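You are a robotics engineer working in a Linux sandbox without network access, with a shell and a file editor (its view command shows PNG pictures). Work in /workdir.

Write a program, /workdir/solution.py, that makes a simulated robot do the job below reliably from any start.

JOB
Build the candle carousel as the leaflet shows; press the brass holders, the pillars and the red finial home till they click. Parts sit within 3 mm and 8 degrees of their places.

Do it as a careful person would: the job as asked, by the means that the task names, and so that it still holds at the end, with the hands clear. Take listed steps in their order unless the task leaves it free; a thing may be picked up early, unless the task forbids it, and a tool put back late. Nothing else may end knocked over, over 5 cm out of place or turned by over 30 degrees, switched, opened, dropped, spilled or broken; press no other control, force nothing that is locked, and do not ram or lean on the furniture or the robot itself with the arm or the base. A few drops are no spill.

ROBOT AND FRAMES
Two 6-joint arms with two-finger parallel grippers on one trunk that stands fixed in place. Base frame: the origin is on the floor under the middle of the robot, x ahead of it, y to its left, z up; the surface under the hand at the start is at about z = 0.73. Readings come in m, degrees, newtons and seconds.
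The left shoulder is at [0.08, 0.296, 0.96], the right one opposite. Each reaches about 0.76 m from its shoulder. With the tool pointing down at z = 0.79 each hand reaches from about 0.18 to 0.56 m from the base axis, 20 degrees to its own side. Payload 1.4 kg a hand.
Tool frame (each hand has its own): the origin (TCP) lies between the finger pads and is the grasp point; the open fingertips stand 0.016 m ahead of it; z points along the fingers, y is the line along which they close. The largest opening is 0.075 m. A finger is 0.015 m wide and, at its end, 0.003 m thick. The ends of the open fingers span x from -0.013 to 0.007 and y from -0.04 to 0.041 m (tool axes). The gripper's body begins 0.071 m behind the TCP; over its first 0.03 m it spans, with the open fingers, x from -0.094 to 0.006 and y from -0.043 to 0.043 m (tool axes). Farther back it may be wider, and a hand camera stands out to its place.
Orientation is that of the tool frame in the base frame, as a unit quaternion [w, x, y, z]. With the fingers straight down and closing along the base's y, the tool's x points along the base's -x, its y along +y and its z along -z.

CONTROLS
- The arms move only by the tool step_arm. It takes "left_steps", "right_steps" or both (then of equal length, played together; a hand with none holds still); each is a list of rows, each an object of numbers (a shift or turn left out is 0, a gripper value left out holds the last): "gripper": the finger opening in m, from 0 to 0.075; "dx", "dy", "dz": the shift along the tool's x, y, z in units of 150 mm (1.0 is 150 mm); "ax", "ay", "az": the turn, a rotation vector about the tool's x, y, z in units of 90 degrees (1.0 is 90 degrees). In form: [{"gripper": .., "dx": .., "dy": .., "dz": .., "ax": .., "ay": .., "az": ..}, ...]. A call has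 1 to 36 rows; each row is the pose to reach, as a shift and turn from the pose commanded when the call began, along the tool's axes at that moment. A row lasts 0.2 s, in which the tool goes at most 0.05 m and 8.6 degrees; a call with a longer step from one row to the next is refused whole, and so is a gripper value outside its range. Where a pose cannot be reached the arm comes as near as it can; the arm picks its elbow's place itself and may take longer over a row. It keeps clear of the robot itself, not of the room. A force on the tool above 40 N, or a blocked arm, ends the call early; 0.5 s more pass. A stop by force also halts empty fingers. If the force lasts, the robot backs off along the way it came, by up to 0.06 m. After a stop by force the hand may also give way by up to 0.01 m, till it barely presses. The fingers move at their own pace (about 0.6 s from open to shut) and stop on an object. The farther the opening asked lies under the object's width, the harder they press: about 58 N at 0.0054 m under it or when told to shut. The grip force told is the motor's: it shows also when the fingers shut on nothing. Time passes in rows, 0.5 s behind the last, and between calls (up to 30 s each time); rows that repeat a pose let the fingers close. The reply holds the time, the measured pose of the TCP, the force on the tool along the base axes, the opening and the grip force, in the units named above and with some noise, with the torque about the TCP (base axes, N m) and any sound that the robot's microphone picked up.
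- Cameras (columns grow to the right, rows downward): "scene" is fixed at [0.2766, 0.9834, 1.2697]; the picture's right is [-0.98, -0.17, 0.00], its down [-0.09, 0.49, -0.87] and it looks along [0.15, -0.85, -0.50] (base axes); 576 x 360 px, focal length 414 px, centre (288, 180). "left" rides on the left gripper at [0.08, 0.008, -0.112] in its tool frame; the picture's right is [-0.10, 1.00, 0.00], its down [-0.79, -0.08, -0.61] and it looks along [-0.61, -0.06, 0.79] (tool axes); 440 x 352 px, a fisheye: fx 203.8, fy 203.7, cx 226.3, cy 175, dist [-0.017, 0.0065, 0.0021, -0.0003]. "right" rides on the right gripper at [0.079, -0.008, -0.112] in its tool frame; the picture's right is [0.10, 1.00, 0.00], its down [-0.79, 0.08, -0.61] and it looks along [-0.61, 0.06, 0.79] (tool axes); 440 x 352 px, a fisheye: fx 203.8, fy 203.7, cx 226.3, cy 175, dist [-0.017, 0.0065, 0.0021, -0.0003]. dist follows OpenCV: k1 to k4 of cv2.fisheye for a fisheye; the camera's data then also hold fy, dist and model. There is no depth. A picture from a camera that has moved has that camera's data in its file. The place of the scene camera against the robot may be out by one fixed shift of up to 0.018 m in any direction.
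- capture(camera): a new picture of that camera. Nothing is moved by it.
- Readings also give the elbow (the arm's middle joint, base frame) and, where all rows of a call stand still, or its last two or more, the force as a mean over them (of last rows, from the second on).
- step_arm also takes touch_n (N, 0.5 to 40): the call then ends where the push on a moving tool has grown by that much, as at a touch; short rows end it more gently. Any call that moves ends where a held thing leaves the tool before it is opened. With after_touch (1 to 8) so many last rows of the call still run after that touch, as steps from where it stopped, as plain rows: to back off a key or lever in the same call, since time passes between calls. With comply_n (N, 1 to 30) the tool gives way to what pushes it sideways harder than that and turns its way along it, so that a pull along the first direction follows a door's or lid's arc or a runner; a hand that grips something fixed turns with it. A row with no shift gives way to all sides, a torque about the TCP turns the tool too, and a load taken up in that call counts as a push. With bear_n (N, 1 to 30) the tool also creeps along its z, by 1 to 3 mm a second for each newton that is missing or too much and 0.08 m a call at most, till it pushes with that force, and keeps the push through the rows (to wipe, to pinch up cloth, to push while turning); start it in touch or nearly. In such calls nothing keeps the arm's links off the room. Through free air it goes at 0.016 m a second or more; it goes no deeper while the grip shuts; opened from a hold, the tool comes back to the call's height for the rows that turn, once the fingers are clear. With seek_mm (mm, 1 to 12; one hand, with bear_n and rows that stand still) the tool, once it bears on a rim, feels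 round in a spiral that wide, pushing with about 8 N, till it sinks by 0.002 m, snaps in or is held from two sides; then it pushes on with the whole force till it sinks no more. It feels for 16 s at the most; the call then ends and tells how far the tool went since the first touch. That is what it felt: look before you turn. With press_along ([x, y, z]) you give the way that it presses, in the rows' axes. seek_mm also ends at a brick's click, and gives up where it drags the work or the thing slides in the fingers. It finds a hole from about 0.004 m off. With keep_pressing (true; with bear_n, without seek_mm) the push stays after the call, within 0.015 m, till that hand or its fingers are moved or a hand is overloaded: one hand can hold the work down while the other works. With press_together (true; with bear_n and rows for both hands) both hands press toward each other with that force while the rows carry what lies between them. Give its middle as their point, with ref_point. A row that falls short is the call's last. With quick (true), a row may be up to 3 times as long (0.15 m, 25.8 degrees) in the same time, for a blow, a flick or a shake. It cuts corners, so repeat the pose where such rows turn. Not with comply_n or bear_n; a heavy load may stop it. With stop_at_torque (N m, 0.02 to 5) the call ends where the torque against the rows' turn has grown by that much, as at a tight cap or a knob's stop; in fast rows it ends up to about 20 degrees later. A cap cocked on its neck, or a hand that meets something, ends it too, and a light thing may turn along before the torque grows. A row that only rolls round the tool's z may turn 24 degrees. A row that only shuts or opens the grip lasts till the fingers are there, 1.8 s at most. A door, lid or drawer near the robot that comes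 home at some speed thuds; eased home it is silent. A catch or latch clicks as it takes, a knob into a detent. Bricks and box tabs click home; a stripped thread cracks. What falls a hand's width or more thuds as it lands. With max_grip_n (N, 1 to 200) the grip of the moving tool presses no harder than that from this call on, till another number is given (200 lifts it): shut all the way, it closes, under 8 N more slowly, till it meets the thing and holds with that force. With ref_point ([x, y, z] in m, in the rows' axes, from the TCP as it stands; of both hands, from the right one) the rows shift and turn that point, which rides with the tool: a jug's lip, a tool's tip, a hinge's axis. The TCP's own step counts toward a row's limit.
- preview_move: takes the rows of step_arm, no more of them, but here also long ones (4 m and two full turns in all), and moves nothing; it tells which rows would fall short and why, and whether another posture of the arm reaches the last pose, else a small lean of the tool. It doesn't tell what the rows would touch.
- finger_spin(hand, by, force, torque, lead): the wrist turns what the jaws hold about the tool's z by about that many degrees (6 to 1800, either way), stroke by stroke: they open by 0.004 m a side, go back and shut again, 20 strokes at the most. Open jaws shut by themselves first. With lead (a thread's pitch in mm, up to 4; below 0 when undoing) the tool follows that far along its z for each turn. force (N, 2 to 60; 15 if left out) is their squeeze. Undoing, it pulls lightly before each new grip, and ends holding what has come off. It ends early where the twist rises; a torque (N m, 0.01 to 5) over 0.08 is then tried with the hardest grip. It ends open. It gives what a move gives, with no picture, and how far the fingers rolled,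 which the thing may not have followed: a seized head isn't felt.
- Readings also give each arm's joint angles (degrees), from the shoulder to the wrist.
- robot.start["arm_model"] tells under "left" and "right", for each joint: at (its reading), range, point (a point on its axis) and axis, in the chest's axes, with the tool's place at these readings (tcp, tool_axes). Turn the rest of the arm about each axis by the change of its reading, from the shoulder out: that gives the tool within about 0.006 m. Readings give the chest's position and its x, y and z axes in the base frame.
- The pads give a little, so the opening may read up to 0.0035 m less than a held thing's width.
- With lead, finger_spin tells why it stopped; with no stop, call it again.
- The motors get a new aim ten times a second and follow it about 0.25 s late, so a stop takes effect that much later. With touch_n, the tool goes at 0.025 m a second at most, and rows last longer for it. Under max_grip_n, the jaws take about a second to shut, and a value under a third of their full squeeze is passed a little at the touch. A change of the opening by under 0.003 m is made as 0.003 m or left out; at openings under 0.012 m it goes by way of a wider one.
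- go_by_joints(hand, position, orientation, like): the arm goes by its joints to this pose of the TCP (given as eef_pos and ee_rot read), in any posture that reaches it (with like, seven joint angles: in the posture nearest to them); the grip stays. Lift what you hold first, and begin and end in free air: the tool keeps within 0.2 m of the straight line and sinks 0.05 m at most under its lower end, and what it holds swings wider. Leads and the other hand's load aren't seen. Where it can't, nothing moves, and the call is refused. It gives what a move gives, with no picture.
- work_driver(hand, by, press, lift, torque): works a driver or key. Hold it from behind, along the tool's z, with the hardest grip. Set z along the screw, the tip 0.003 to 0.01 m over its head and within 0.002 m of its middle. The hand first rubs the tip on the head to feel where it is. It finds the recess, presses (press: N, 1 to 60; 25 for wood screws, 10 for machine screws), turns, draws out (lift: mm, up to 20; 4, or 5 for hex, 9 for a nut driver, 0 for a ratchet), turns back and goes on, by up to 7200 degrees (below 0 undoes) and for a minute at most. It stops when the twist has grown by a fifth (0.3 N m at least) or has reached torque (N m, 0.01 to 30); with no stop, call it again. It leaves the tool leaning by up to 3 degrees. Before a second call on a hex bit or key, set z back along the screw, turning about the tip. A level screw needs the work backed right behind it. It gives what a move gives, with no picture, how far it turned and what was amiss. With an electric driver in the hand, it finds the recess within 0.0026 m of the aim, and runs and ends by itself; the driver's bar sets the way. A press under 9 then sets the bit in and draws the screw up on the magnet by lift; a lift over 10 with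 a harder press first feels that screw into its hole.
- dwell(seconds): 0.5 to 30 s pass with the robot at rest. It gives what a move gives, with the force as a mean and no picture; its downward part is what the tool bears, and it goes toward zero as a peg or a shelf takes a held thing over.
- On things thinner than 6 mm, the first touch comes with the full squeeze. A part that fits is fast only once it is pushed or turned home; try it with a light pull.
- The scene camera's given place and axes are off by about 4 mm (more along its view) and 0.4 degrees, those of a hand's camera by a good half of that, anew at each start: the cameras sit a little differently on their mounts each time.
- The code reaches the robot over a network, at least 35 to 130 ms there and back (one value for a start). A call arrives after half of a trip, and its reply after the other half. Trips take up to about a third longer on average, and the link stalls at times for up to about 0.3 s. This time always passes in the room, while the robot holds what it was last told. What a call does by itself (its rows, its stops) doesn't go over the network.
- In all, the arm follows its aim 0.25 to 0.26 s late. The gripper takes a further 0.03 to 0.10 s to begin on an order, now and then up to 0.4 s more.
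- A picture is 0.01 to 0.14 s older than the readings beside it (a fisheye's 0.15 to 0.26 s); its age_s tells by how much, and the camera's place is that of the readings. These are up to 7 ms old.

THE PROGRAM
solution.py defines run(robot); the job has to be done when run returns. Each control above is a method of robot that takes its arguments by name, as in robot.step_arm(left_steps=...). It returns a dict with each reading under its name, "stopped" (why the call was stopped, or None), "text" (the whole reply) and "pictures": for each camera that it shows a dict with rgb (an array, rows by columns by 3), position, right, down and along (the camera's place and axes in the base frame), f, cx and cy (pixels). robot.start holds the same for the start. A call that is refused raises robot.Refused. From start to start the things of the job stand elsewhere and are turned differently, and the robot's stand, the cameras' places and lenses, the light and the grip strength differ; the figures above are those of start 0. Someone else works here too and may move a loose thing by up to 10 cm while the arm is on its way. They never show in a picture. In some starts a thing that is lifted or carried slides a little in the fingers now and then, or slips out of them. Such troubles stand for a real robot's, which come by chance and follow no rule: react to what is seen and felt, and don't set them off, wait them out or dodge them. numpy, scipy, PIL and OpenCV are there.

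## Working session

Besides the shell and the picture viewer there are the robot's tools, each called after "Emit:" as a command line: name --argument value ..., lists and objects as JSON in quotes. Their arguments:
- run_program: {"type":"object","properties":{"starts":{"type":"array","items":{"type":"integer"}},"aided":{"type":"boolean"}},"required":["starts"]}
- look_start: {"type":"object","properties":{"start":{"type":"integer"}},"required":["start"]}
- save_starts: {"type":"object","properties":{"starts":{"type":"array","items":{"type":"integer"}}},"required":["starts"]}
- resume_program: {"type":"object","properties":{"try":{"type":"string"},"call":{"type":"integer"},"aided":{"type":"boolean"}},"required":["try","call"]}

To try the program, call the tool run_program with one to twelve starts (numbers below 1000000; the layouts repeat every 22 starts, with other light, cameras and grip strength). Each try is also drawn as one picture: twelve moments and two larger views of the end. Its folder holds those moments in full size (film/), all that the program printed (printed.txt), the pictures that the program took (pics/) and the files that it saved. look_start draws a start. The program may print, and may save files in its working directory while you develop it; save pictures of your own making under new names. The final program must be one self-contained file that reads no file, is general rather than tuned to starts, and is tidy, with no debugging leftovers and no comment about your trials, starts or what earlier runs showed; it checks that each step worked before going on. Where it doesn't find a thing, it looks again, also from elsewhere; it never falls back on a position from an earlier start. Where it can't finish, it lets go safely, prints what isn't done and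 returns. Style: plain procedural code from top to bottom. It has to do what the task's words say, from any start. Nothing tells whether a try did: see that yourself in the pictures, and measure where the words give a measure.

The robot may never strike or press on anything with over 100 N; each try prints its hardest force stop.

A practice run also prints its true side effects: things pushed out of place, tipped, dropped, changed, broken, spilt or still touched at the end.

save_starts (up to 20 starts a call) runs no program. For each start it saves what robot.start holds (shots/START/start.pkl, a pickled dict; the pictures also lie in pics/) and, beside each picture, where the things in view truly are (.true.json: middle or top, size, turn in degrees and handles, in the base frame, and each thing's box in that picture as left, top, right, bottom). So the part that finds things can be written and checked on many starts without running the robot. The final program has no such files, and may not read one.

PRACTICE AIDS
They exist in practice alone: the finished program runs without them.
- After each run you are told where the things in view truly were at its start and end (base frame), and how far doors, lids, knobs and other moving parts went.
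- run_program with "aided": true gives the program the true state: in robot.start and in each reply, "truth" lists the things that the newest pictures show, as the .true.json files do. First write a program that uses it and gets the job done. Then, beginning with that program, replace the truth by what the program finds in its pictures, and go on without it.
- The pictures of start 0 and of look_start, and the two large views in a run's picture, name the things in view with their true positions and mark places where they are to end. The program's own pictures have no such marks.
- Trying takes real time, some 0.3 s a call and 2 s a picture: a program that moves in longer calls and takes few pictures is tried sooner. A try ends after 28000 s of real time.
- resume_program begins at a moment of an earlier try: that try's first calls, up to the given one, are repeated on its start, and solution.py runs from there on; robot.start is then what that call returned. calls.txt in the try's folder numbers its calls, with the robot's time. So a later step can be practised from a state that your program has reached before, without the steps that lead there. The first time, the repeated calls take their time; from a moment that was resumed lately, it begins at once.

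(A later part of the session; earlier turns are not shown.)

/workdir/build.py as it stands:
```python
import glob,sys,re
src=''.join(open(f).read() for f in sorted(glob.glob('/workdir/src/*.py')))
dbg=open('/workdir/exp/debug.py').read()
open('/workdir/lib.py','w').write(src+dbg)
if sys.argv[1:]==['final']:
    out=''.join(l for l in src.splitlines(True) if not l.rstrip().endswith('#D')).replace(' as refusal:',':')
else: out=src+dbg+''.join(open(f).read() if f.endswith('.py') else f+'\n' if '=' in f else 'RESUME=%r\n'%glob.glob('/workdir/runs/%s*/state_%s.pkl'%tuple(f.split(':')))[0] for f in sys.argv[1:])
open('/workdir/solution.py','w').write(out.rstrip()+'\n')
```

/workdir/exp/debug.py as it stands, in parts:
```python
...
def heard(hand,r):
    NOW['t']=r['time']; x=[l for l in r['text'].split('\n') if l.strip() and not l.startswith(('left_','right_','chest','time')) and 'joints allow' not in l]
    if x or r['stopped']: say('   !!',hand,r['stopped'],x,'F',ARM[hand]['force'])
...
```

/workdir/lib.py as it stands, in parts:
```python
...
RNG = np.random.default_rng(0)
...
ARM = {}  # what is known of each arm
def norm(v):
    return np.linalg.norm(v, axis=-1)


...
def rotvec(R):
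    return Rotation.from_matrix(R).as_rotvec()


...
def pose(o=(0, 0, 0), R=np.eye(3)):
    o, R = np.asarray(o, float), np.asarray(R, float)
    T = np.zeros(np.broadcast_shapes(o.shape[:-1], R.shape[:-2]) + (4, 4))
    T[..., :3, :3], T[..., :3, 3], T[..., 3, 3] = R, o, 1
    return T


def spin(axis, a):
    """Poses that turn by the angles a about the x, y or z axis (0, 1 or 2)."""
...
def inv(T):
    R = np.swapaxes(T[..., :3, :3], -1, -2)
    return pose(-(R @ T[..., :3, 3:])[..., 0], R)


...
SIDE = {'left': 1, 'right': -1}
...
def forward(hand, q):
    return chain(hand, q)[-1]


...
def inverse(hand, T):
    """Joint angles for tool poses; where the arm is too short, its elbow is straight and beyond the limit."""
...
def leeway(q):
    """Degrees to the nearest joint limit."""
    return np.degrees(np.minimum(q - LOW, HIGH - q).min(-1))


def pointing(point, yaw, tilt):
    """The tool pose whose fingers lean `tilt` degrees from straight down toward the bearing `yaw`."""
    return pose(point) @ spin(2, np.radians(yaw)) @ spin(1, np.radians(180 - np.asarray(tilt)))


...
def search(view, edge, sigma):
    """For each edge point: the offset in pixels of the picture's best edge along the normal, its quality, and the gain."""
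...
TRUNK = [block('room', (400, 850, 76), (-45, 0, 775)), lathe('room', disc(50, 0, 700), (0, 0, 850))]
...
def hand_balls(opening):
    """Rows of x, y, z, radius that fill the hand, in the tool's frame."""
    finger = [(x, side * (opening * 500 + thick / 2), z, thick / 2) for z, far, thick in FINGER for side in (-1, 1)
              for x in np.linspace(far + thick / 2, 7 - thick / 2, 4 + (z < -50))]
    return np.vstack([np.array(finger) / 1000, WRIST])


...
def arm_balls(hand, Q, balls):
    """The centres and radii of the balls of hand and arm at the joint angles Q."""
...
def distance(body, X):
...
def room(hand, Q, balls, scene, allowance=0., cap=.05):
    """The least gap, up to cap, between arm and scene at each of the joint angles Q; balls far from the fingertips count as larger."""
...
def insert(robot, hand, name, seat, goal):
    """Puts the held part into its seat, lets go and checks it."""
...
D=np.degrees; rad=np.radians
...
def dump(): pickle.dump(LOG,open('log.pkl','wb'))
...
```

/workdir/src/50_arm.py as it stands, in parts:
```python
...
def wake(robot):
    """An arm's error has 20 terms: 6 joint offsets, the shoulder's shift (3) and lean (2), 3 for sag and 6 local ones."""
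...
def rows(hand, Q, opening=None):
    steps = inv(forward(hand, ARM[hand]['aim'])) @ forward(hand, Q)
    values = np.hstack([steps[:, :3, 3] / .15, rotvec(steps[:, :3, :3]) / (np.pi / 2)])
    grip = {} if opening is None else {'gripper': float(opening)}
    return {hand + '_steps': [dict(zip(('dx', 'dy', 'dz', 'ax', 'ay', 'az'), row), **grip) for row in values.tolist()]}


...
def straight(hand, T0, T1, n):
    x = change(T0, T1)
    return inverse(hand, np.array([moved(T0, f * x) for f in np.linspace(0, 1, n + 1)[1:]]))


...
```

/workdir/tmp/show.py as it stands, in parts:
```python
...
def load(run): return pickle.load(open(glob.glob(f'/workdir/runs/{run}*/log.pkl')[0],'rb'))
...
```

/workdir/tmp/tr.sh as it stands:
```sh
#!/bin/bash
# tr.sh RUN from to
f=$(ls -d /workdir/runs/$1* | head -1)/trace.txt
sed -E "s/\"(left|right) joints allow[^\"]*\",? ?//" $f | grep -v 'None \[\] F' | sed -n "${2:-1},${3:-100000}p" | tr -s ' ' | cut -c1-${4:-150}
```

```bash
cd /workdir && tmp/tr.sh 024_start7 1 1000 170 | grep -E 'HOLDER|plan|no way|preview|LOST|MISS|!!|SEATED|carry|laid' | head -40; echo; tmp/tr.sh 024_start2 1 1000 170 | grep -E 'HOLDER|plan|no way|preview|LOST|MISS|!!|SEATED|carry|laid' | head -70
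```

```text
 42/4 HOLDER holder 1 ('base', (61, 61, 11.5)) cost 0.2
 42/4 plan holder 1 [-97. 256. 0.] t0 h22 cost 0.2 left lean 0/-0 at [-0. 0. 27.]
 59/5 plan holder 1 [-97. 255. 0.] t1 h160 cost 0.2 left lean 0/0 at [ 0. -0. 27.]
 75/7 carry holder 1 cost 0.2 to seat
 204/35 !! left None ['heard: snap'] F [-0.7 -0.2 24.9]
 209/37 SEATED? holder 1 click True share 0.73 off [ 1.2 -1. 0.2] tilt [ 0.6 -0. ]
 209/37 HOLDER holder 0 ('base', (61, -61, 11.5)) cost 0.4
 209/37 plan holder 0 [-161. 119. 0.] t0 h-99 cost 0.4 left lean 14/0 at [ 0. 1. 27.]
 229/38 plan holder 0 [-161. 119. 0.] t0 h-11 cost 0.4 left lean 14/0 at [ 0. 1. 27.]
 247/40 carry holder 0 cost 2.0 to rest
 268/41 laid holder 0 [-45. 261. 4.] t42 h-94
 268/42 HOLDER holder 0 ('base', (61, -61, 11.5)) cost 0.4
 268/42 plan holder 0 [-46. 256. -0.] t1 h-150 cost 0.4 left lean 14/0 at [-0. -1. 27.]
 275/43 plan holder 0 [-45. 262. 3.] t41 h-100 cost 0.4 left lean 14/-0 at [-1. 0. 27.]
 282/44 plan holder 0 [-45. 262. 2.] t38 h-101 cost 0.4 left lean 14/-0 at [-1. 0. 27.]
 300/46 carry holder 0 cost 0.5 to seat
 352/54 !! left None ['heard: snap'] F [-2.8 0.7 24.7]
 358/56 SEATED? holder 0 click True share 0.73 off [ 0.4 -0.1 0.1] tilt [0.1 1. ]
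 358/56 HOLDER holder 3 ('base', (-61, -61, 11.5)) cost 6.1
 358/56 plan holder 3 [-206. 388. 5.] t104 h-178 cost 6.1 left lean -91/0 at [-3. -1. 24.]
 382/56 !! left None ["left hand out of reach, approached as far as the arm can: row 13 (row 13: the arm would meet the robot's body; short by 0.005 m and 0.0 degrees)"] 
 382/57 LOST holder 3 [-206. 388. 5.] t104 h-178
 394/59 HOLDER holder 3 ('base', (-61, -61, 11.5)) cost 5.2
 394/59 plan holder 3 [-206. 388. 6.] t104 h-178 cost 5.2 left lean -91/-0 at [-3. -1. 24.]
 405/59 !! left None ["left hand out of reach, approached as far as the arm can: row 16 (row 16: the arm would meet the robot's body; short by 0.005 m and 1.0 degrees)"] 
 405/60 LOST holder 3 [-206. 388. 6.] t104 h-178
 416/62 HOLDER holder 3 ('base', (-61, -61, 11.5)) cost 4.8
 416/62 plan holder 3 [-205. 386. 6.] t103 h179 cost 4.8 left lean 91/0 at [-3. -1. 21.]
 416/62 preview [ 73. 20. 137. 42. 13. -99.] 30 left hand would fall short: row 29, 30 (row 29: the arm would meet the robot's body; short by 0.005 m and 2.0 degrees; no 
 416/62 preview [ 73. 20. 137. 42. 13. -99.] 23 left hand would fall short: row 19, 20, 21, 22, 23 (row 19: the arm would meet the robot's body; short by 0.005 m and 4.0 
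 416/62 no way for left [0.17 0.49 0.79] leeway 15 gaps [44.31 9.63]
 416/62 plan holder 3 [-205. 386. 6.] t103 h179 cost 5.6 left lean -84/-0 at [-3. -1. 24.]
 416/62 no way for left [0.15 0.48 0.79] leeway 21 gaps [44.31 1.68]
 416/62 plan holder 3 [-205. 386. 6.] t103 h179 cost 6.8 left lean -91/-0 at [-3. -1. 24.]
 428/62 !! left None ["left hand out of reach, approached as far as the arm can: row 17 (row 17: the arm would meet the robot's body; short by 0.005 m and 1.0 degrees)"] 
 428/63 LOST holder 3 [-205. 386. 6.] t103 h179
 428/63 preview [21. 6. 99. 85. -4. 7.] 21 left hand would fall short: row 21 (row 21: joint 4 at its end (1 is at the shoulder); short by 0.005 m and 0.0 degrees; no cle
 428/63 preview [21. 6. 99. 85. -4. 7.] 21 left hand would fall short: row 21 (row 21: joint 4 at its end (1 is at the shoulder); short by 0.005 m and 0.0 degrees; no cle
 428/63 no way for left [0.23 0.4 0.98] leeway 3 gaps [26.63 44.99]
 435/65 HOLDER holder 2 ('base', (-61, -61, 11.5)) cost inf

 38/4 HOLDER holder 0 ('base', (61, 61, 11.5)) cost 0.5
 38/4 plan holder 0 [-162. -74. 0.] t0 h83 cost 0.5 left lean 21/0 at [-1. 1. 27.]
 58/5 plan holder 0 [-162. -75. 1.] t1 h120 cost 0.5 left lean 21/-0 at [-1. 1. 27.]
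 74/7 carry holder 0 cost 0.7 to seat
 79/7 !! left stopped in row 13 (left hand): the held thing left the tool; the commanded pose is now the measured one ['heard: thud', 'stopped in row 13 (left hand): the 
 79/7 LOST holder 0 [-15. 13. 208.] t15 h170
 86/9 HOLDER holder 1 ('base', (61, 61, 11.5)) cost 0.6
 86/9 plan holder 1 [-131. 387. 0.] t0 h31 cost 0.6 left lean 21/-0 at [-0. -1. 27.]
 95/10 plan holder 1 [-129. 399. -12.] t0 h158 cost 0.8 left lean 21/0 at [-1. -1. 27.]
 110/12 carry holder 1 cost 2.2 to rest
 110/12 preview [-55. 46. 94. 49. -26. 74.] 30 left hand would fall short: row 20, 21, 22, 23, 24, 25, 26, 27, 28, 29, 30 (row 20: joint 6 at its end (1 is at the shoulde
 110/12 preview [-55. 46. 94. 49. -26. 74.] 30 left hand would fall short: row 19 (row 19: joint 4 at its end (1 is at the shoulder); short by 0.039 m and 303.0 degrees; 
 110/12 no way for left [0.35 0.07 0.8 ] leeway 38 gaps [24.02 21.22]
 110/12 carry holder 1 cost 2.2 to rest
 110/12 preview [-52. 44. 98. 45. -27. 79.] 30 left hand would fall short: row 21, 22, 23, 24, 25, 26, 27, 28, 29, 30 (row 21: joint 6 at its end (1 is at the shoulder); 
 110/12 preview [-52. 44. 98. 45. -27. 79.] 30 left hand would fall short: row 22, 23, 24, 25, 26, 27, 28, 29, 30 (row 22: joint 6 at its end (1 is at the shoulder); shor
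 110/12 no way for left [0.36 0.08 0.8 ] leeway 35 gaps [24.02 21.22]
 110/12 carry holder 1 cost 2.2 to rest
 110/12 preview [-53. 40. 104. 41. -27. 81.] 30 left hand would fall short: row 22, 23, 24, 25, 26, 27, 28, 29, 30 (row 22: joint 6 at its end (1 is at the shoulder); sho
 110/12 preview [-53. 40. 104. 41. -27. 81.] 30 left hand would fall short: row 22, 23, 24, 25, 26, 27, 28, 29, 30 (row 22: joint 6 at its end (1 is at the shoulder); sho
 110/12 no way for left [0.35 0.09 0.8 ] leeway 32 gaps [24.02 21.22]
 110/12 preview [-50. 41. 102. 43. -27. 79.] 30 left hand would fall short: row 21, 22, 23, 24, 25, 26, 27, 28, 29, 30 (row 21: joint 6 at its end (1 is at the shoulder);
 110/12 preview [-50. 41. 102. 43. -27. 79.] 30 left hand would fall short: row 21, 22, 23, 24, 25, 26, 27, 28, 29, 30 (row 21: joint 6 at its end (1 is at the shoulder);
 110/12 no way for left [0.36 0.11 0.8 ] leeway 35 gaps [24.02 21.22]
 110/12 preview [-48. 36. 113. 37. -27. 80.] 30 left hand would fall short: row 22, 23, 24, 25, 26, 27, 28, 29, 30 (row 22: joint 6 at its end (1 is at the shoulder); sho
 110/12 preview [-48. 36. 113. 37. -27. 80.] 30 left hand would fall short: row 22, 23, 24, 25, 26, 27, 28, 29, 30 (row 22: joint 6 at its end (1 is at the shoulder); sho
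 110/12 no way for left [0.34 0.14 0.8 ] leeway 33 gaps [24.02 21.22]
 145/13 laid holder 1 [-87. 187. 4.] t42 h91
 145/14 HOLDER holder 1 ('base', (61, 61, 11.5)) cost 0.5
 145/14 plan holder 1 [-87. 185. 3.] t40 h93 cost 0.5 left lean 21/-0 at [-1. 0. 27.]
 150/15 plan holder 1 [-87. 185. 2.] t40 h93 cost 0.5 left lean 21/0 at [-1. 0. 27.]
 164/17 carry holder 1 cost 0.7 to seat
 228/27 !! left None ['heard: snap'] F [-3.1 1. 25.8]
 234/29 SEATED? holder 1 click True share 0.73 off [0.6 0.5 0.5] tilt [0.7 0.3]
 234/29 HOLDER holder 2 ('base', (61, -61, 11.5)) cost 0.9
 234/29 plan holder 2 [-157. 125. 3.] t43 h-31 cost 0.9 left lean 35/-0 at [-2. -0. 26.]
 244/30 plan holder 2 [-146. 119. 0.] t1 h106 cost 0.8 right lean 28/0 at [-1. -1. 27.]
 260/31 plan holder 2 [-146. 119. 0.] t1 h107 cost 0.8 right lean 28/-0 at [-1. -1. 27.]
 274/32 MISSED holder 2 0.0
 276/32 LOST holder 2 [-146. 119. 0.] t0 h155
 295/34 HOLDER holder 2 ('base', (61, -61, 11.5)) cost 1.1
 295/34 plan holder 2 [-148. 130. 3.] t42 h122 cost 1.1 left lean 35/0 at [-1. 1. 26.]
 303/35 plan holder 2 [-147. 129. 2.] t43 h122 cost 1.1 left lean 35/-0 at [-1. 1. 26.]
 321/37 carry holder 2 cost 1.2 to seat
 363/43 !! left None ['heard: snap'] F [-2.6 1.6 24. ]
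 370/45 SEATED? holder 2 click True share 0.73 off [-0. 0.1 1.1] tilt [-0.5 0.8]
 370/45 HOLDER holder 0 ('base', (-61, 61, 11.5)) cost 1.4
 370/45 plan holder 0 [-59. -21. 23.] t43 h-13 cost 1.4 right lean 42/0 at [-2. -1. 26.]
 384/46 plan holder 0 [-59. -23. 23.] t45 h-6 cost 1.6 left lean 49/-0 at [-2. 1. 26.]
 402/47 plan holder 0 [-58. -22. 23.] t45 h-10 cost 1.6 right lean 49/-0 at [-2. -1. 26.]
 421/48 plan holder 0 [-59. -23. 23.] t46 h-7 cost 1.8 right lean 49/-0 at [-2. -1. 26.]
 439/50 LOST holder 0 [-107. -63. 16.] t57 h-2
 441/50 !! right stopped in row 1 (right hand): the held thing left the tool; the commanded pose is now the measured one ['right hand out of reach, approached as far as t
 450/50 !! right None ['stops so far: 1, the hardest at 40 N'] F [ 2.1 -0.7 1.6]
 452/50 !! right None ['stops so far: 1, the hardest at 40 N'] F [ 3. -0.6 1.2]
 458/50 !! left None ['stops so far: 1, the hardest at 40 N'] F [-2.3 3.9 -2. ]
 462/51 !! left None ['stops so far: 1, the hardest at 40 N'] F [ 3.3 -2.7 2. ]
 462/52 HOLDER holder 0 ('base', (-61, 61, 11.5)) cost 2.7
 462/52 plan holder 0 [-64. -15. 37.] t105 h42 cost 2.7 left lean 105/0 at [-3. 0. 23.]
 473/52 !! left None ['stops so far: 1, the hardest at 40 N'] F [-6.7 2.1 -0.1]
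 473/53 plan holder 0 [-56. -15. 23.] t42 h77 cost 0.2 left lean -0/0 at [-0. 0. 27.]
 485/53 !! left None ['stops so far: 1, the hardest at 40 N'] F [ 0.1 -0.1 1.8]
 485/54 plan holder 0 [-55. -15. 23.] t41 h77 cost 0.2 left lean -0/0 at [-0. 0. 27.]
 492/54 !! left None ['stops so far: 1, the hardest at 40 N'] F [4.8 0. 0. ]
 496/54 !! left None ['stops so far: 1, the hardest at 40 N'] F [-0.6 0.6 0.1]
 499/55 !! left None ['stops so far: 1, the hardest at 40 N'] F [-0.8 -0.1 1. ]
 500/55 !! left None ['stops so far: 1, the hardest at 40 N'] F [-4.3 0. 1.1]
 501/55 !! left None ['stops so far: 1, the hardest at 40 N'] F [-3.1 1.6 -0.5]
 503/55 !! left None ['stops so far: 1, the hardest at 40 N'] F [-5. 0.7 0.1]
 503/55 MISSED holder 0 0.0055
```

```bash
cd /workdir && for d in runs/022_start6 runs/024_start*; do echo $d $(stat -c %y $d/pics/$(ls $d/pics | sort | head -1) | cut -c12-19) $(ls -tr $d/pics | tail -1 | xargs -I{} stat -c %y $d/pics/{} | cut -c12-19) $(stat -c %y $d/trace.txt | cut -c12-19) $(stat -c %y $d/film.png | cut -c12-19) $(ls $d/pics | wc -l); ls -tr $d/state* 2>/dev/null | head -1 | xargs -r stat -c %y| cut -c12-19; awk '{print $4}' $d/calls.txt | sort | uniq -c | tr '\n' ' '; echo; done; nproc; uptime; ps aux --sort=-%cpu | head -4 | cut -c1-150
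```

```text
runs/022_start6 00:00:00 00:00:00 09:32:56 00:00:00 438
    216 capture     181 dwell     216 preview_move     369 step_arm 
runs/024_start2 00:00:00 00:00:00 09:58:14 00:00:00 224
09:38:07
    109 capture      86 dwell       2 go_by_joints      79 preview_move     256 step_arm 
runs/024_start6 00:00:00 00:00:00 10:09:50 00:00:00 348
09:38:08
    171 capture     114 dwell      73 preview_move     348 step_arm 
runs/024_start7 00:00:00 00:00:00 09:48:41 00:00:00 142
09:38:12
     68 capture      47 dwell      34 preview_move     122 step_arm 
2
 11:15:36 up  9:18,  0 users,  load average: 0.00, 0.00, 0.00
USER       PID %CPU %MEM    VSZ   RSS TTY      STAT START   TIME COMMAND
agent     5912  5.8  0.0   5824  3080 ?        S    11:15   0:00 bash /dev/fd/3
root         1  0.2  0.3  65368 13468 ?        S<Ll 01:56   1:12 /process_api --firecracker-init --addr 0.0.0.0:2024 --max-ws-buffer-size 32768 --bloc
```

View /workdir/runs/024_start6/film.png

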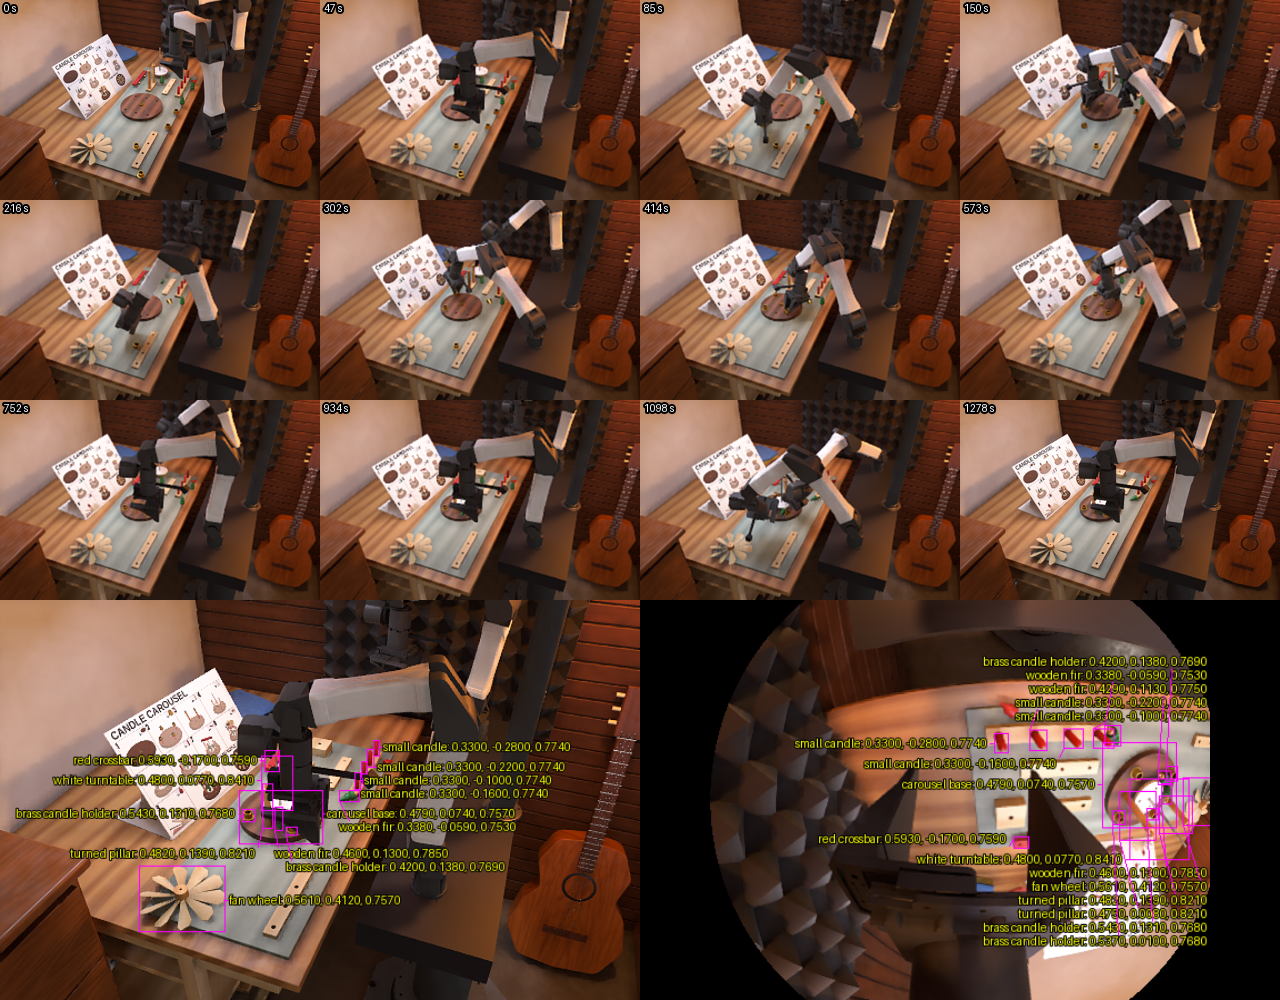

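```bash
cd /workdir && python tmp/show.py 024_start6 6 52 2.1 129:turntable 130:turntable 132:turntable 138:turntable 139:turntable 141:turntable 142:turntable 143:turntable 144:turntable 145:turntable 147:turntable 154:turntable 158:turntable 162:turntable 164:turntable 166:turntable 167:turntable 168:turntable
```

```text
(no output)
```

View /workdir/tmp/a.png

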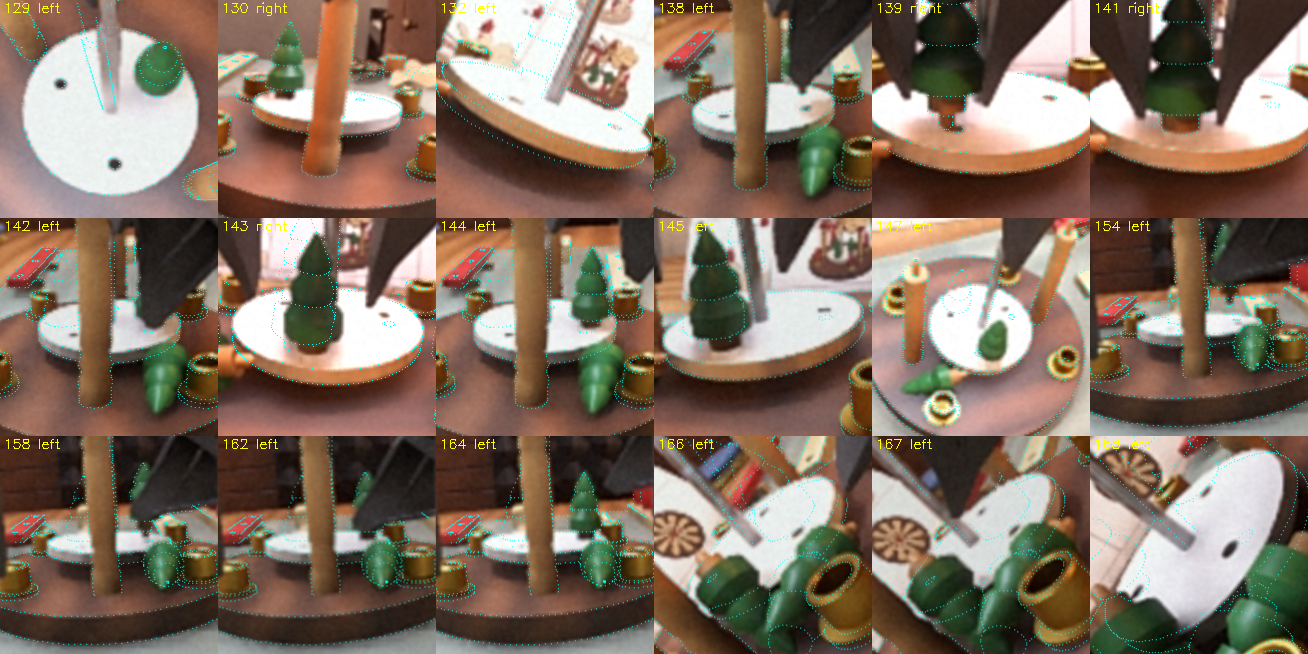

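```bash
cd /workdir && sed -i "s/ and 'joints allow' not in l\]/ and 'joints allow' not in l and 'stops so far' not in l]/" exp/debug.py; tmp/tr.sh 024_start2 1 1000 230 | grep -v 'stops so far: 1, the hardest at 40 N.\] F' | awk -F/ '($1>240 && $1<280) || ($1>415 && $1<445) || ($1>480)' | grep -v -E 'measure|pushed|aimed|== call' | uniq | head -48; python tmp/show.py 024_start2 6 60 1.8 30:holder_2 31:holder_2 32:holder_2 33n 46:holder_0 48:holder_0 49:holder_0 50n 53:holder_0 54:holder_0 55:holder_0 56n 2>&1 | tail -1
```

```text
 244/30 examine holder 2 t44:0.41+0.65 t180:0.40+0.65 t1:0.51+0.67 t107:0.45+0.67 t43:0.45+0.65
 244/30 plan holder 2 [-146. 119. 0.] t1 h106 cost 0.8 right lean 28/0 at [-1. -1. 27.]
 260/31 examine holder 2 t1:0.63+0.72 t1:0.63+0.72 t108:0.39+0.53 t41:0.47+0.62 t103:0.30+0.57
 260/31 plan holder 2 [-146. 119. 0.] t1 h107 cost 0.8 right lean 28/-0 at [-1. -1. 27.]
 267/32 at holder 2 share 0.77 cover 0.58 [ 0.3 0.7 -0.3 0.6 -0.2 0. ] miss [-7.07 -6.39 -1.64]
 274/32 MISSED holder 2 0.0
 276/32 LOST holder 2 [-146. 119. 0.] t0 h155
 421/48 examine holder 0 t46:0.63+0.66 t43:0.53+0.62 t42:0.44+0.55 t107:0.42+0.56 t108:0.36+0.53
 421/48 plan holder 0 [-59. -23. 23.] t46 h-7 cost 1.8 right lean 49/-0 at [-2. -1. 26.]
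 427/49 look right fit 0.45 innov [-3.2 -2. -1.4 -0.5 0.4 0.1] base [ 0. -0. -0.]
 427/49 at holder 0 share 0.58 cover 0.60 [ 0.1 0.3 0.3 -0. -0.9 -0.1] miss [-4.25 -2.5 -9.92]
 439/50 look right fit 0.71 innov [ -6.3 -11.6 -6.3 -2.7 -0.2 0.1] base [-0. 0. 0.]
 439/50 held holder 0 opening 0.0 share 0.00 moved [ 0. 0. -0. -0. 0. -0.] lean 41/-0 at [-8. -4. 12.]
 439/50 LOST holder 0 [-107. -63. 16.] t57 h-2
 485/54 examine holder 0 t41:0.64+0.65 t103:0.40+0.50 t41:0.64+0.65 t107:0.44+0.56 t105:0.42+0.54
 485/54 plan holder 0 [-55. -15. 23.] t41 h77 cost 0.2 left lean -0/0 at [-0. 0. 27.]
 496/55 at holder 0 share 0.42 cover 0.26 [-0. 0.1 -0.1 0.2 0.2 -0.2] miss [-6.65 8.81 -5.51]
 503/55 MISSED holder 0 0.0055
 504/55 LOST holder 0 [-55. -15. 23.] t41 h77
 513/57 examine holder 0 t105:0.38+0.40 t106:0.57+0.41 t107:0.64+0.39
 513/57 HOLDER holder 0 ('base', (-61, 61, 11.5)) cost 3.0
 513/57 plan holder 0 [-23. -10. 37.] t107 h180 cost 3.0 left lean -70/-0 at [-3. 0. 22.]
 525/58 LOST holder 0 [-23. -10. 37.] t107 h180
 535/60 examine holder 0 t105:0.71+0.28 t104:0.63+0.34 t44:0.72+0.29
 535/60 HOLDER holder 0 ('base', (-61, 61, 11.5)) cost 0.7
 535/60 plan holder 0 [-44. -18. 23.] t44 h51 cost 0.7 left lean 21/0 at [-1. 1. 27.]
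 541/61 examine holder 0 t42:0.74+0.47 t179:0.49+0.44 t43:0.55+0.47 t104:0.45+0.47 t41:0.74+0.47
 541/61 plan holder 0 [-42. -18. 23.] t41 h58 cost 0.6 left lean 21/-0 at [-1. 1. 27.]
 551/62 at holder 0 share 0.49 cover 0.27 [ 0.1 -0. -0.2 0.4 -0.2 -0. ] miss [ -5.48 -10.99 -4.46]
 558/62 MISSED holder 0 0.0
 559/62 LOST holder 0 [-42. -18. 23.] t41 h58
 567/64 examine holder 0 t44:0.75+0.38 t104:0.61+0.39 t106:0.67+0.36
 567/64 HOLDER holder 0 ('base', (-61, 61, 11.5)) cost 1.0
 567/64 plan holder 0 [-44. -23. 23.] t44 h-78 cost 1.0 right lean 35/0 at [-2. -1. 26.]
 583/65 examine holder 0 t44:0.73+0.45 t107:0.65+0.43 t42:0.68+0.44 t105:0.53+0.45 t105:0.51+0.44
 583/65 plan holder 0 [-44. -24. 23.] t44 h-78 cost 1.0 right lean 35/0 at [-2. -1. 26.]
 593/66 at holder 0 share 0.62 cover 0.64 [ 0.1 -0.4 -0.1 -0.6 -0. 0.1] miss [ 4.22 38.78 -33.61]
 600/66 MISSED holder 0 0.0
 601/66 LOST holder 0 [-44. -24. 23.] t43 h-78
 620/68 examine holder 0 t44:0.69+0.42 t106:0.67+0.40 t105:0.51+0.46
 620/68 HOLDER holder 0 ('base', (-61, 61, 11.5)) cost 0.9
 620/68 plan holder 0 [-45. -23. 23.] t44 h-76 cost 0.9 right lean 28/0 at [-1. -1. 27.]
 635/69 examine holder 0 t44:0.69+0.50 t108:0.66+0.49 t45:0.54+0.48 t180:0.47+0.47 t43:0.66+0.51
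 635/69 plan holder 0 [-44. -24. 22.] t44 h-79 cost 1.0 right lean 35/0 at [-2. -1. 26.]
 641/70 examine holder 0 t45:0.68+0.52 t107:0.53+0.48 t41:0.68+0.50 t179:0.42+0.50 t41:0.54+0.49
 641/70 plan holder 0 [-44. -24. 22.] t45 h-77 cost 1.0 right lean 35/0 at [-2. -1. 26.]
 650/71 at holder 0 share 0.64 cover 0.61 [-0. -0.2 -0.1 -0.6 -0.1 0.1] miss [ 3.76 34.08 -22.37]
 657/71 MISSED holder 0 0.0
KeyError: 'holder 2'
```

```bash
cd /workdir && grep -E '^ (58[0-9]|59[0-3]|64[2-9]|650)/' runs/024_start2/trace.txt | cut -c1-260 | grep -v -E 'examine|plan'; cat > tmp/q3.py <<'E'
import sys; sys.path.insert(0,'/workdir/tmp')
from show import *
np.set_printoptions(precision=1,suppress=True,linewidth=220)
L=load('024_start2')
for i in (5,6,12,16,31,32,36,48,49,54,55,61,62,65,66,70,71):
    l=L[i]; a=l['arm'][l['tag']]
    print(i,l['tag'][0],'q',D(a['q']).round(),'aim-q',D(a['aim']-a['q']),'lag',D(a['lag']),'sag',D(a['sag']),'F',a['force'].round())
E
python tmp/q3.py
```

```text
 582/64    !! right None ['stops so far: 1, the hardest at 40 N'] F [-3.3 -1.9  0.5]
 583/64    !! right None ['stops so far: 1, the hardest at 40 N'] F [-4.1 -3.8  0.3]
 588/65    !! right None ['stops so far: 1, the hardest at 40 N'] F [-3.4 -0.5 -0.4]
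 593/65    !! right None ['stops so far: 1, the hardest at 40 N'] F [-4.1 -1.6 -0.4]
 593/66   at holder 0 share 0.62 cover 0.64 [ 0.1 -0.4 -0.1 -0.6 -0.   0.1] miss [  4.22  38.78 -33.61]
 646/70    !! right None ['stops so far: 1, the hardest at 40 N'] F [-3.6 -1.6 -1. ]
 650/70    !! right None ['stops so far: 1, the hardest at 40 N'] F [-3.4 -1.9  0.3]
 650/71   at holder 0 share 0.64 cover 0.61 [-0.  -0.2 -0.1 -0.6 -0.1  0.1] miss [  3.76  34.08 -22.37]
5 l q [-44.  37. 104.  18.   3.   5.] aim-q [-0.1  1.6 -0.8 -0.7  0.5 -0.1] lag [0.5 1.5 1.  1.2 0.9 0.7] sag [-0.  -0.1 -0.  -0.   0.1  0.1] F [-1.  1.  1.]
6 l q [-44.  33. 102.  25.   4.   5.] aim-q [ 0.  -2.  -1.5  1.7  0.1  0. ] lag [0.5 1.6 1.  1.3 0.9 0.7] sag [-0.  -0.2 -0.   0.1  0.1  0.1] F [ 0.  0. -3.]
12 l q [ 14.  44.  97.  46.  27. -77.] aim-q [-0.4  1.3 -0.3  0.4  1.3 -0.7] lag [0.5 1.6 1.  1.1 1.1 0.8] sag [ 0.  -0.1 -0.1  0.1  0.1 -0. ] F [-2. -0.  0.]
16 l q [ 11.  36. 104.  42.  20. -74.] aim-q [-0.1 -1.9 -1.4  1.1  0.  -0. ] lag [0.5 1.6 1.  1.2 1.1 0.8] sag [-0.  -0.3 -0.1  0.   0.1 -0. ] F [-0. -1. -4.]
31 r q [57. 62. 57. 28. -3. -1.] aim-q [ 0.4  0.3  1.3 -0.1 -0.1  0.1] lag [0.7 1.2 0.6 1.5 0.8 0.6] sag [-0.1 -0.5  0.4 -0.  -0.   0. ] F [-3. -6.  0.]
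32 l q [-27.   5.  92.  75.  -2. -13.] aim-q [-0.4  1.  -1.4 -0.6 -0.7 -0.6] lag [0.5 1.6 1.  1.3 1.1 0.8] sag [-0.  -0.2 -0.4  0.1  0.1 -0. ] F [-3.  2. -3.]
36 l q [ -11.    7.  147.    2.   -4. -101.] aim-q [ 0.1 -1.3 -0.7  1.  -0.  -0.1] lag [0.5 1.3 1.1 1.3 1.1 0.8] sag [-0.  -0.1 -0.3  0.   0.1 -0.1] F [-1.  1. -3.]
48 r q [ 32.  70.  37.  56. -19.  23.] aim-q [ 0.2 -1.1  4.7 -2.8 -0.5 -0.1] lag [0.7 1.  0.5 1.6 0.8 0.9] sag [-0.2 -1.3  1.  -0.4 -0.   0.1] F [ 1. -1.  1.]
49 r q [ 32.  85.  14.  84. -20.  23.] aim-q [ 0.4 -6.8 15.7 -3.8  0.7 -0.2] lag [0.7 1.2 0.5 1.5 0.8 0.9] sag [-0.2 -1.5  1.  -0.5 -0.   0.1] F [-0. -0.  1.]
54 l q [-18.  52.  74.  49.  42.  82.] aim-q [-0.7 -0.9  4.6 -2.7 -1.5 -0.7] lag [0.6 1.4 1.6 1.6 1.  1. ] sag [-0.3 -0.7  0.5 -0.3 -0.4  0. ] F [1. 0. 1.]
55 l q [-34.  29.  61.  78.  -3. -17.] aim-q [-1.4 -3.5  1.4  1.  -2.1 -1.3] lag [0.7 1.6 1.6 1.5 1.2 1.1] sag [-0.4 -0.9  0.5 -0.3 -0.6 -0.1] F [ 1.  1. -1.]
61 l q [-16.  61.  62.  48.  31. -33.] aim-q [-0.4 -0.5  4.6 -2.1 -1.5 -0.2] lag [0.7 1.7 1.6 1.7 1.  0.8] sag [-0.4 -1.6  1.5 -0.5 -0.8  0.1] F [0. 0. 2.]
62 l q [-34.  25.  65.  75.  -4. -17.] aim-q [-1.4 -3.1  3.1  1.1 -1.9  0.6] lag [0.7 1.6 1.6 1.7 1.1 0.7] sag [-0.5 -1.6  1.5 -0.5 -0.9  0. ] F [ 4. -2.  2.]
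65 r q [32. 47. 78. 28. -9. 95.] aim-q [ 0.2  4.8 -1.7  6.8  0.7  0.6] lag [0.5 1.6 0.7 1.5 1.  0.8] sag [-0.1 -0.8  0.5 -0.2  0.1  0.1] F [-5. -3.  0.]
66 l q [-36.  25.  66.  73.  -5. -18.] aim-q [-1.4 -0.3  1.4 -0.5 -1.6 -0.8] lag [0.9 1.4 1.1 1.6 1.1 0.7] sag [-0.5 -1.6  1.7 -0.6 -0.9 -0. ] F [-2.  3. -2.]
70 r q [ 31.  49.  77.  28. -10.  95.] aim-q [ 0.1  4.7 -1.5  6.7  0.7  0.2] lag [0.3 2.4 1.  1.6 1.1 0.6] sag [ 0.1  0.1 -0.2  0.3  0.3  0.2] F [-3. -2.  0.]
71 l q [-36.  24.  68.  72.  -5. -18.] aim-q [-1.7  0.1  0.9 -0.  -1.7 -1.2] lag [0.9 1.3 0.8 1.5 1.1 0.9] sag [-0.6 -1.5  1.7 -0.7 -0.9 -0.1] F [-2.  2. -2.]
```

```bash
cd /workdir && grep -E '^ (43[0-9]|44[0-9])/' runs/024_start2/trace.txt | cut -c1-700 | tr -s ' '; grep -n -B3 -A3 go_by runs/024_start2/calls.txt | tr '\n' ' '; grep -E '^ *79/' runs/024_start2/trace.txt | cut -c1-600
```

```text
 439/50 look right fit 0.71 innov [ -6.3 -11.6 -6.3 -2.7 -0.2 0.1] base [-0. 0. 0.]
 439/50 held holder 0 opening 0.0 share 0.00 moved [ 0. 0. -0. -0. 0. -0.] lean 41/-0 at [-8. -4. 12.]
 439/50 LOST holder 0 [-107. -63. 16.] t57 h-2
 441/50 !! right stopped in row 1 (right hand): the held thing left the tool; the commanded pose is now the measured one ['right hand out of reach, approached as far as the arm can: row 1 (row 1: joint 4 at its end (1 is at the shoulder); short by 0.011 m and 3.0 degrees)', 'stopped in row 1 (right hand): the held thing left the tool; the commanded pose is now the measured one'] F [-1.5 -0.3 -1.4]
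44-44 75.5 s capture 45-45 75.7 s preview_move 46-46 79.0 s step_arm 47:47 79.8 s go_by_joints 48-48 79.9 s preview_move 49-49 82.7 s step_arm 50-50 83.8 s dwell -- 254-254 439.8 s dwell 255-255 439.9 s capture 256-256 440.9 s step_arm 257:257 442.0 s go_by_joints 258-258 442.2 s preview_move 259-259 450.0 s step_arm 260-260 452.4 s step_arm   79/7    !! left stopped in row 13 (left hand): the held thing left the tool; the commanded pose is now the measured one ['heard: thud', 'stopped in row 13 (left hand): the held thing left the tool; the commanded pose is now the measured one'] F [-0.2 -0.1 -1.7]
  79/7 LOST holder 0 [-15.  13. 208.] t15 h170
```

```bash
cd /workdir && tmp/tr.sh 024_start7 1 1000 150 | awk -F/ '$1>357' | grep -v -E 'preview|== call|no way' | uniq | head -24; python tmp/show.py 024_start7 2 0 1.5 56 57 63 1
```

```text
 358/56 SEATED? holder 0 click True share 0.73 off [ 0.4 -0.1 0.1] tilt [0.1 1. ]
 358/56 HOLDER holder 3 ('base', (-61, -61, 11.5)) cost 6.1
 358/56 plan holder 3 [-206. 388. 5.] t104 h-178 cost 6.1 left lean -91/0 at [-3. -1. 24.]
 382/56 !! left None ["left hand out of reach, approached as far as the arm can: row 13 (row 13: the arm would meet the robot's body; short by 0.005 m
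 382/57 look left fit 0.22 innov [-0.1 -0.1 -0.2 0. -0. 0. ] base [0. 0. 0.]
 382/57 LOST holder 3 [-206. 388. 5.] t104 h-178
 394/59 examine holder 3 t104:0.70+0.52 t105:0.46+0.41 t105:0.44+0.41
 394/59 HOLDER holder 3 ('base', (-61, -61, 11.5)) cost 5.2
 394/59 plan holder 3 [-206. 388. 6.] t104 h-178 cost 5.2 left lean -91/-0 at [-3. -1. 24.]
 405/59 !! left None ["left hand out of reach, approached as far as the arm can: row 16 (row 16: the arm would meet the robot's body; short by 0.005 m
 405/60 look left fit 0.22 innov [ 0.1 0.1 -0.1 0. -0.1 -0. ] base [0. 0. 0.]
 405/60 LOST holder 3 [-206. 388. 6.] t104 h-178
 416/62 examine holder 3 t103:0.68+0.54 t104:0.45+0.46 t106:0.48+0.44
 416/62 HOLDER holder 3 ('base', (-61, -61, 11.5)) cost 4.8
 416/62 plan holder 3 [-205. 386. 6.] t103 h179 cost 4.8 left lean 91/0 at [-3. -1. 21.]
 416/62 plan holder 3 [-205. 386. 6.] t103 h179 cost 5.6 left lean -84/-0 at [-3. -1. 24.]
 416/62 plan holder 3 [-205. 386. 6.] t103 h179 cost 6.8 left lean -91/-0 at [-3. -1. 24.]
 428/62 !! left None ["left hand out of reach, approached as far as the arm can: row 17 (row 17: the arm would meet the robot's body; short by 0.005 m
 428/63 look left fit 0.23 innov [-0.1 0.1 -0.1 0. 0. -0.1] base [0. 0. 0.]
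 428/63 LOST holder 3 [-205. 386. 6.] t103 h179
 428/64 look left fit 0.23 innov [0. 0. 0. 0. 0. 0.] base [0. 0. 0.]
 435/65 examine holder 3 t106:0.62+0.25 t43:0.40+0.18 t42:0.45+0.16
 435/65 HOLDER holder 2 ('base', (-61, -61, 11.5)) cost inf
 435/65 plan holder 2 [-206. 213. 6.] t104 h179 cost inf None 
```

View /workdir/tmp/a.png

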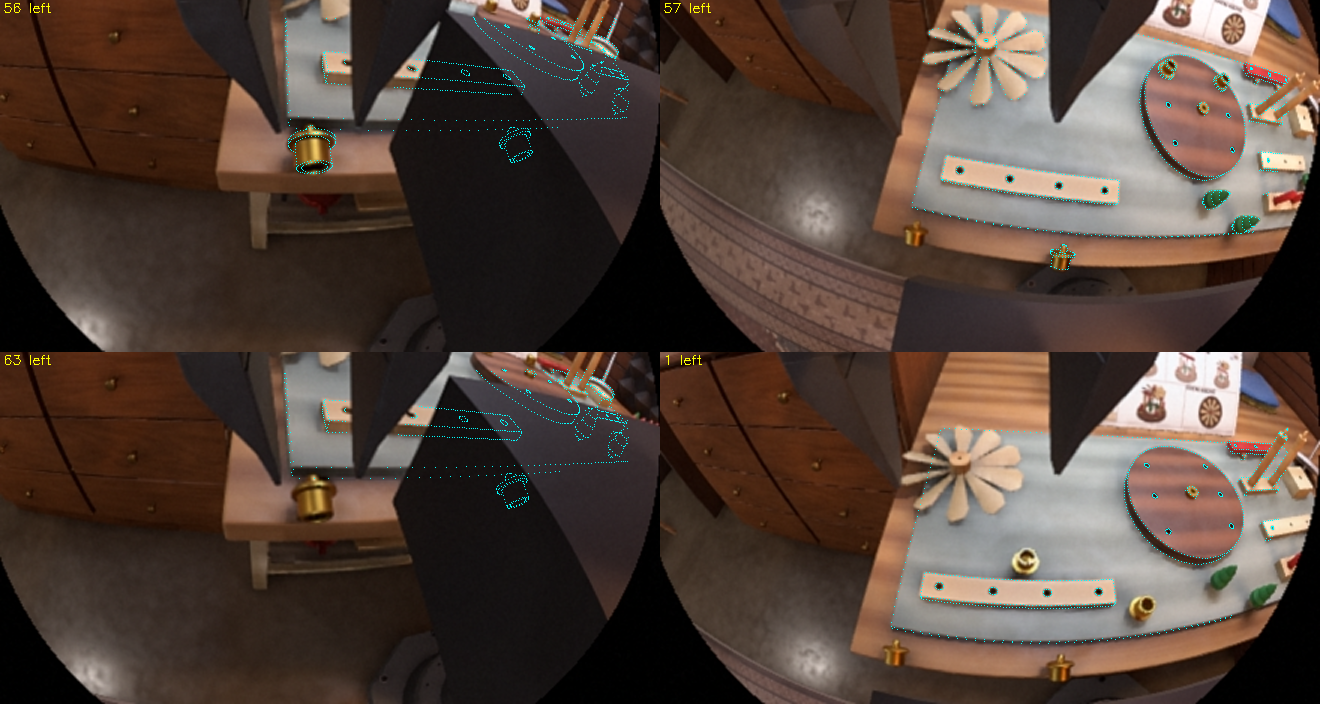

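```bash
cd /workdir
cat > exp/e9.py <<'E'


def run(robot):
    wake(robot); out=[]
    for hand in SIDE:
        s=SIDE[hand]; n=0
        while n<130:
            p=np.array([RNG.uniform(.15,.25),s*RNG.uniform(-.1,.52),.75])
            T=pointing(p,RNG.uniform(-180,180),RNG.uniform(0,45))@spin(2,RNG.uniform(-3.14,3.14))
            a=pose([.12,0,.1])@T
            Q=np.vstack([np.linspace(ARM[hand]['aim'],inverse(hand,a),7)[1:],straight(hand,a,pose([-.03,0,0])@T,30)])
            if leeway(Q).min()<3 or np.degrees(norm(rotvec((inv(forward(hand,ARM[hand]['aim']))@forward(hand,Q))[:,:3,:3]))).max()>170: continue
            n+=1
            try: t=robot.preview_move(**rows(hand,Q))['text']
            except robot.Refused as e: t='REF '+str(e)
            out.append((hand,Q,t))
    pickle.dump(out,open('out.pkl','wb'))
E
python build.py exp/e9.py
```

```text
(no output)
```

Emit:
run_program --starts '[7]'

```text
start 7: the program ran to its end; ended at 37 s after 260 calls; force stops 0; side effects: none; picture: runs/025_start7/film.png
truly, at the start (base frame, m): carousel base middle [0.425, 0.07, 0.757], turned -90.0 degrees; small candle middle [0.28, -0.1, 0.774], turned -90.0 degrees; small candle middle [0.28, -0.16, 0.774], turned -90.0 degrees; small candle middle [0.28, -0.22, 0.774], turned -90.0 degrees; small candle middle [0.28, -0.28, 0.774], turned -90.0 degrees; white turntable middle [0.52, -0.385, 0.812], turned -156.0 degrees; wooden fir middle [0.283, 0.068, 0.772], turned 56.0 degrees; wooden fir middle [0.245, 0.004, 0.772], turned -116.0 degrees; wooden fir middle [0.317, -0.223, 0.772], turned -3.0 degrees; red crossbar middle [0.543, -0.17, 0.759], turned -90.0 degrees; fan wheel middle [0.474, 0.42, 0.757], turned 5.0 degrees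; turned pillar middle [0.45, -0.095, 0.815], turned -90.0 degrees; turned pillar middle [0.45, -0.16, 0.815], turned -90.0 degrees; brass candle holder middle [0.206, 0.456, 0.744], turned -88.0 degrees; brass candle holder middle [0.264, 0.189, 0.756], turned 77.0 degrees; brass candle holder middle [0.328, 0.325, 0.756], turned -146.0 degrees
truly, at the end (base frame, m): carousel base middle [0.425, 0.07, 0.757], turned -90.0 degrees; small candle middle [0.28, -0.1, 0.774], turned -90.0 degrees; small candle middle [0.28, -0.16, 0.774], turned -90.0 degrees; small candle middle [0.28, -0.22, 0.774], turned -90.0 degrees; small candle middle [0.28, -0.28, 0.774], turned -90.0 degrees; white turntable middle [0.52, -0.385, 0.812], turned -156.0 degrees; wooden fir middle [0.283, 0.068, 0.772], turned 56.0 degrees; wooden fir middle [0.245, 0.004, 0.772], turned -116.0 degrees; wooden fir middle [0.317, -0.223, 0.772], turned -3.0 degrees; red crossbar middle [0.543, -0.17, 0.759], turned -90.0 degrees; fan wheel middle [0.474, 0.42, 0.757], turned 5.0 degrees; turned pillar middle [0.45, -0.095, 0.815], turned -90.0 degrees; turned pillar middle [0.45, -0.16, 0.815], turned -90.0 degrees; brass candle holder middle [0.206, 0.456, 0.744], turned -88.0 degrees; brass candle holder middle [0.264, 0.189, 0.756], turned 77.0 degrees; brass candle holder middle [0.328, 0.325, 0.756], turned -146.0 degrees
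```

```bash
cd /workdir && cat > tmp/q4.py <<'E'
import sys,re,pickle; sys.path.insert(0,'/workdir')
from lib import *
for h in SIDE: ARM[h]=dict(error=np.zeros(20))
o=pickle.load(open('runs/025_start7/out.pkl','rb')); R=[]; other={}
for hand,Q,t in o:
    m=re.search(r'\(row (\d+): ([^;]*);',t)
    balls=hand_balls(.075)
    if m and 'body' in m[2]:
        k=int(m[1])-1
        if k<7: continue
        X,r=arm_balls(hand,Q[k],balls); g=np.array([distance(b,X)-r for b in TRUNK]); i,j=np.unravel_index(g.argmin(),g.shape)
        R.append((g.min()*1000,i,j,hand,X[j]))
    elif m: other[m[2]]=other.get(m[2],0)+1
    else: R.append((room(hand,Q[6:],balls,TRUNK).min()*1000,-1,-1,hand,None))
print(other,len(hand_balls(.075)))
print('free',np.sort([r[0] for r in R if r[1]<0])[:12].round())
import collections
G=collections.defaultdict(list)
for r in R:
    if r[1]>=0: G[(r[1],tuple((hand_balls(.075)[r[2]]*1000).round().astype(int).tolist()) if r[2]<len(balls) else r[2])].append(round(r[0]))
for k in sorted(G,key=str): print(k[0],k[1],sorted(G[k]))
E
python tmp/q4.py
```

```text
{'the arm would meet the other arm': 59} 105
free [-10.  -1.  -0.   0.   4.   4.   5.   6.   8.   8.  10.  10.]
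0 (-1, -46, -31, 8) [-1, 6, 9]
0 (-1, 46, -31, 8) [6]
0 (-11, 40, 4, 3) [7]
0 (-12, 46, -31, 8) [7]
0 (-24, -50, -59, 12) [9, 11]
0 (-24, 50, -59, 12) [7]
0 (-3, -48, -45, 10) [9]
0 (-4, -39, 14, 2) [3]
0 (-44, -50, -59, 12) [9, 9]
0 (-44, 50, -59, 12) [6, 8, 10]
0 (-45, -48, -45, 10) [9]
0 (-45, 48, -45, 10) [5, 9]
0 (-5, -50, -59, 12) [4, 5, 5, 6, 6, 6, 7, 8, 8, 9, 9, 9, 9, 10, 10, 10, 10, 11, 11, 12]
0 (-5, 50, -59, 12) [4, 5, 5, 6, 6, 6, 7, 7, 7, 7, 7, 7, 7, 8, 8, 8, 8, 8, 8, 8, 9, 9, 9, 10, 10, 11, 11, 11]
0 (-63, -50, -59, 12) [11, 12]
0 (-63, 50, -59, 12) [8]
0 (-82, -50, -59, 12) [4, 5, 5, 5, 7, 8, 8, 8, 9, 9, 9, 9, 10, 10]
0 (-82, 50, -59, 12) [5, 8, 9, 10, 11]
0 (-84, -34, -81, 12) [7]
0 (-88, 0, -166, 35) [-5]
0 (0, -34, -81, 12) [1, 2, 3]
0 (0, 12, -81, 12) [10]
0 (0, 34, -81, 12) [1, 4, 5]
0 (2, -42, -11, 5) [3]
0 (2, 42, -11, 5) [1, 2, 5]
0 (3, -41, -3, 4) [3, 4]
0 (3, 41, -3, 4) [-2, 2, 5]
0 (4, -40, 4, 3) [-4, 0, 5, 7, 9]
0 (4, 40, 4, 3) [2]
0 (5, -40, 10, 2) [2]
0 (5, 40, 10, 2) [-5, 1]
0 (6, -39, 14, 2) [1, 2, 3, 3, 4]
0 (6, 39, 14, 2) [0, 3, 7, 10]
0 (89, 0, -124, 26) [-15, -11, -10, -9, -6, -6, -5, -5, -4, -4, -4, -4, -3, -3, -3, -3, -3, -2, -2, -2, -2, -2, -1, -1, -1, 0, 0, 0, 1, 1, 2, 3, 3, 3, 6, 7, 10]
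2 (89, 0, -124, 26) [-15, -12, -11, -10, -7, 10]
3 (89, 0, -124, 26) [-6, 0, 1, 4]
```

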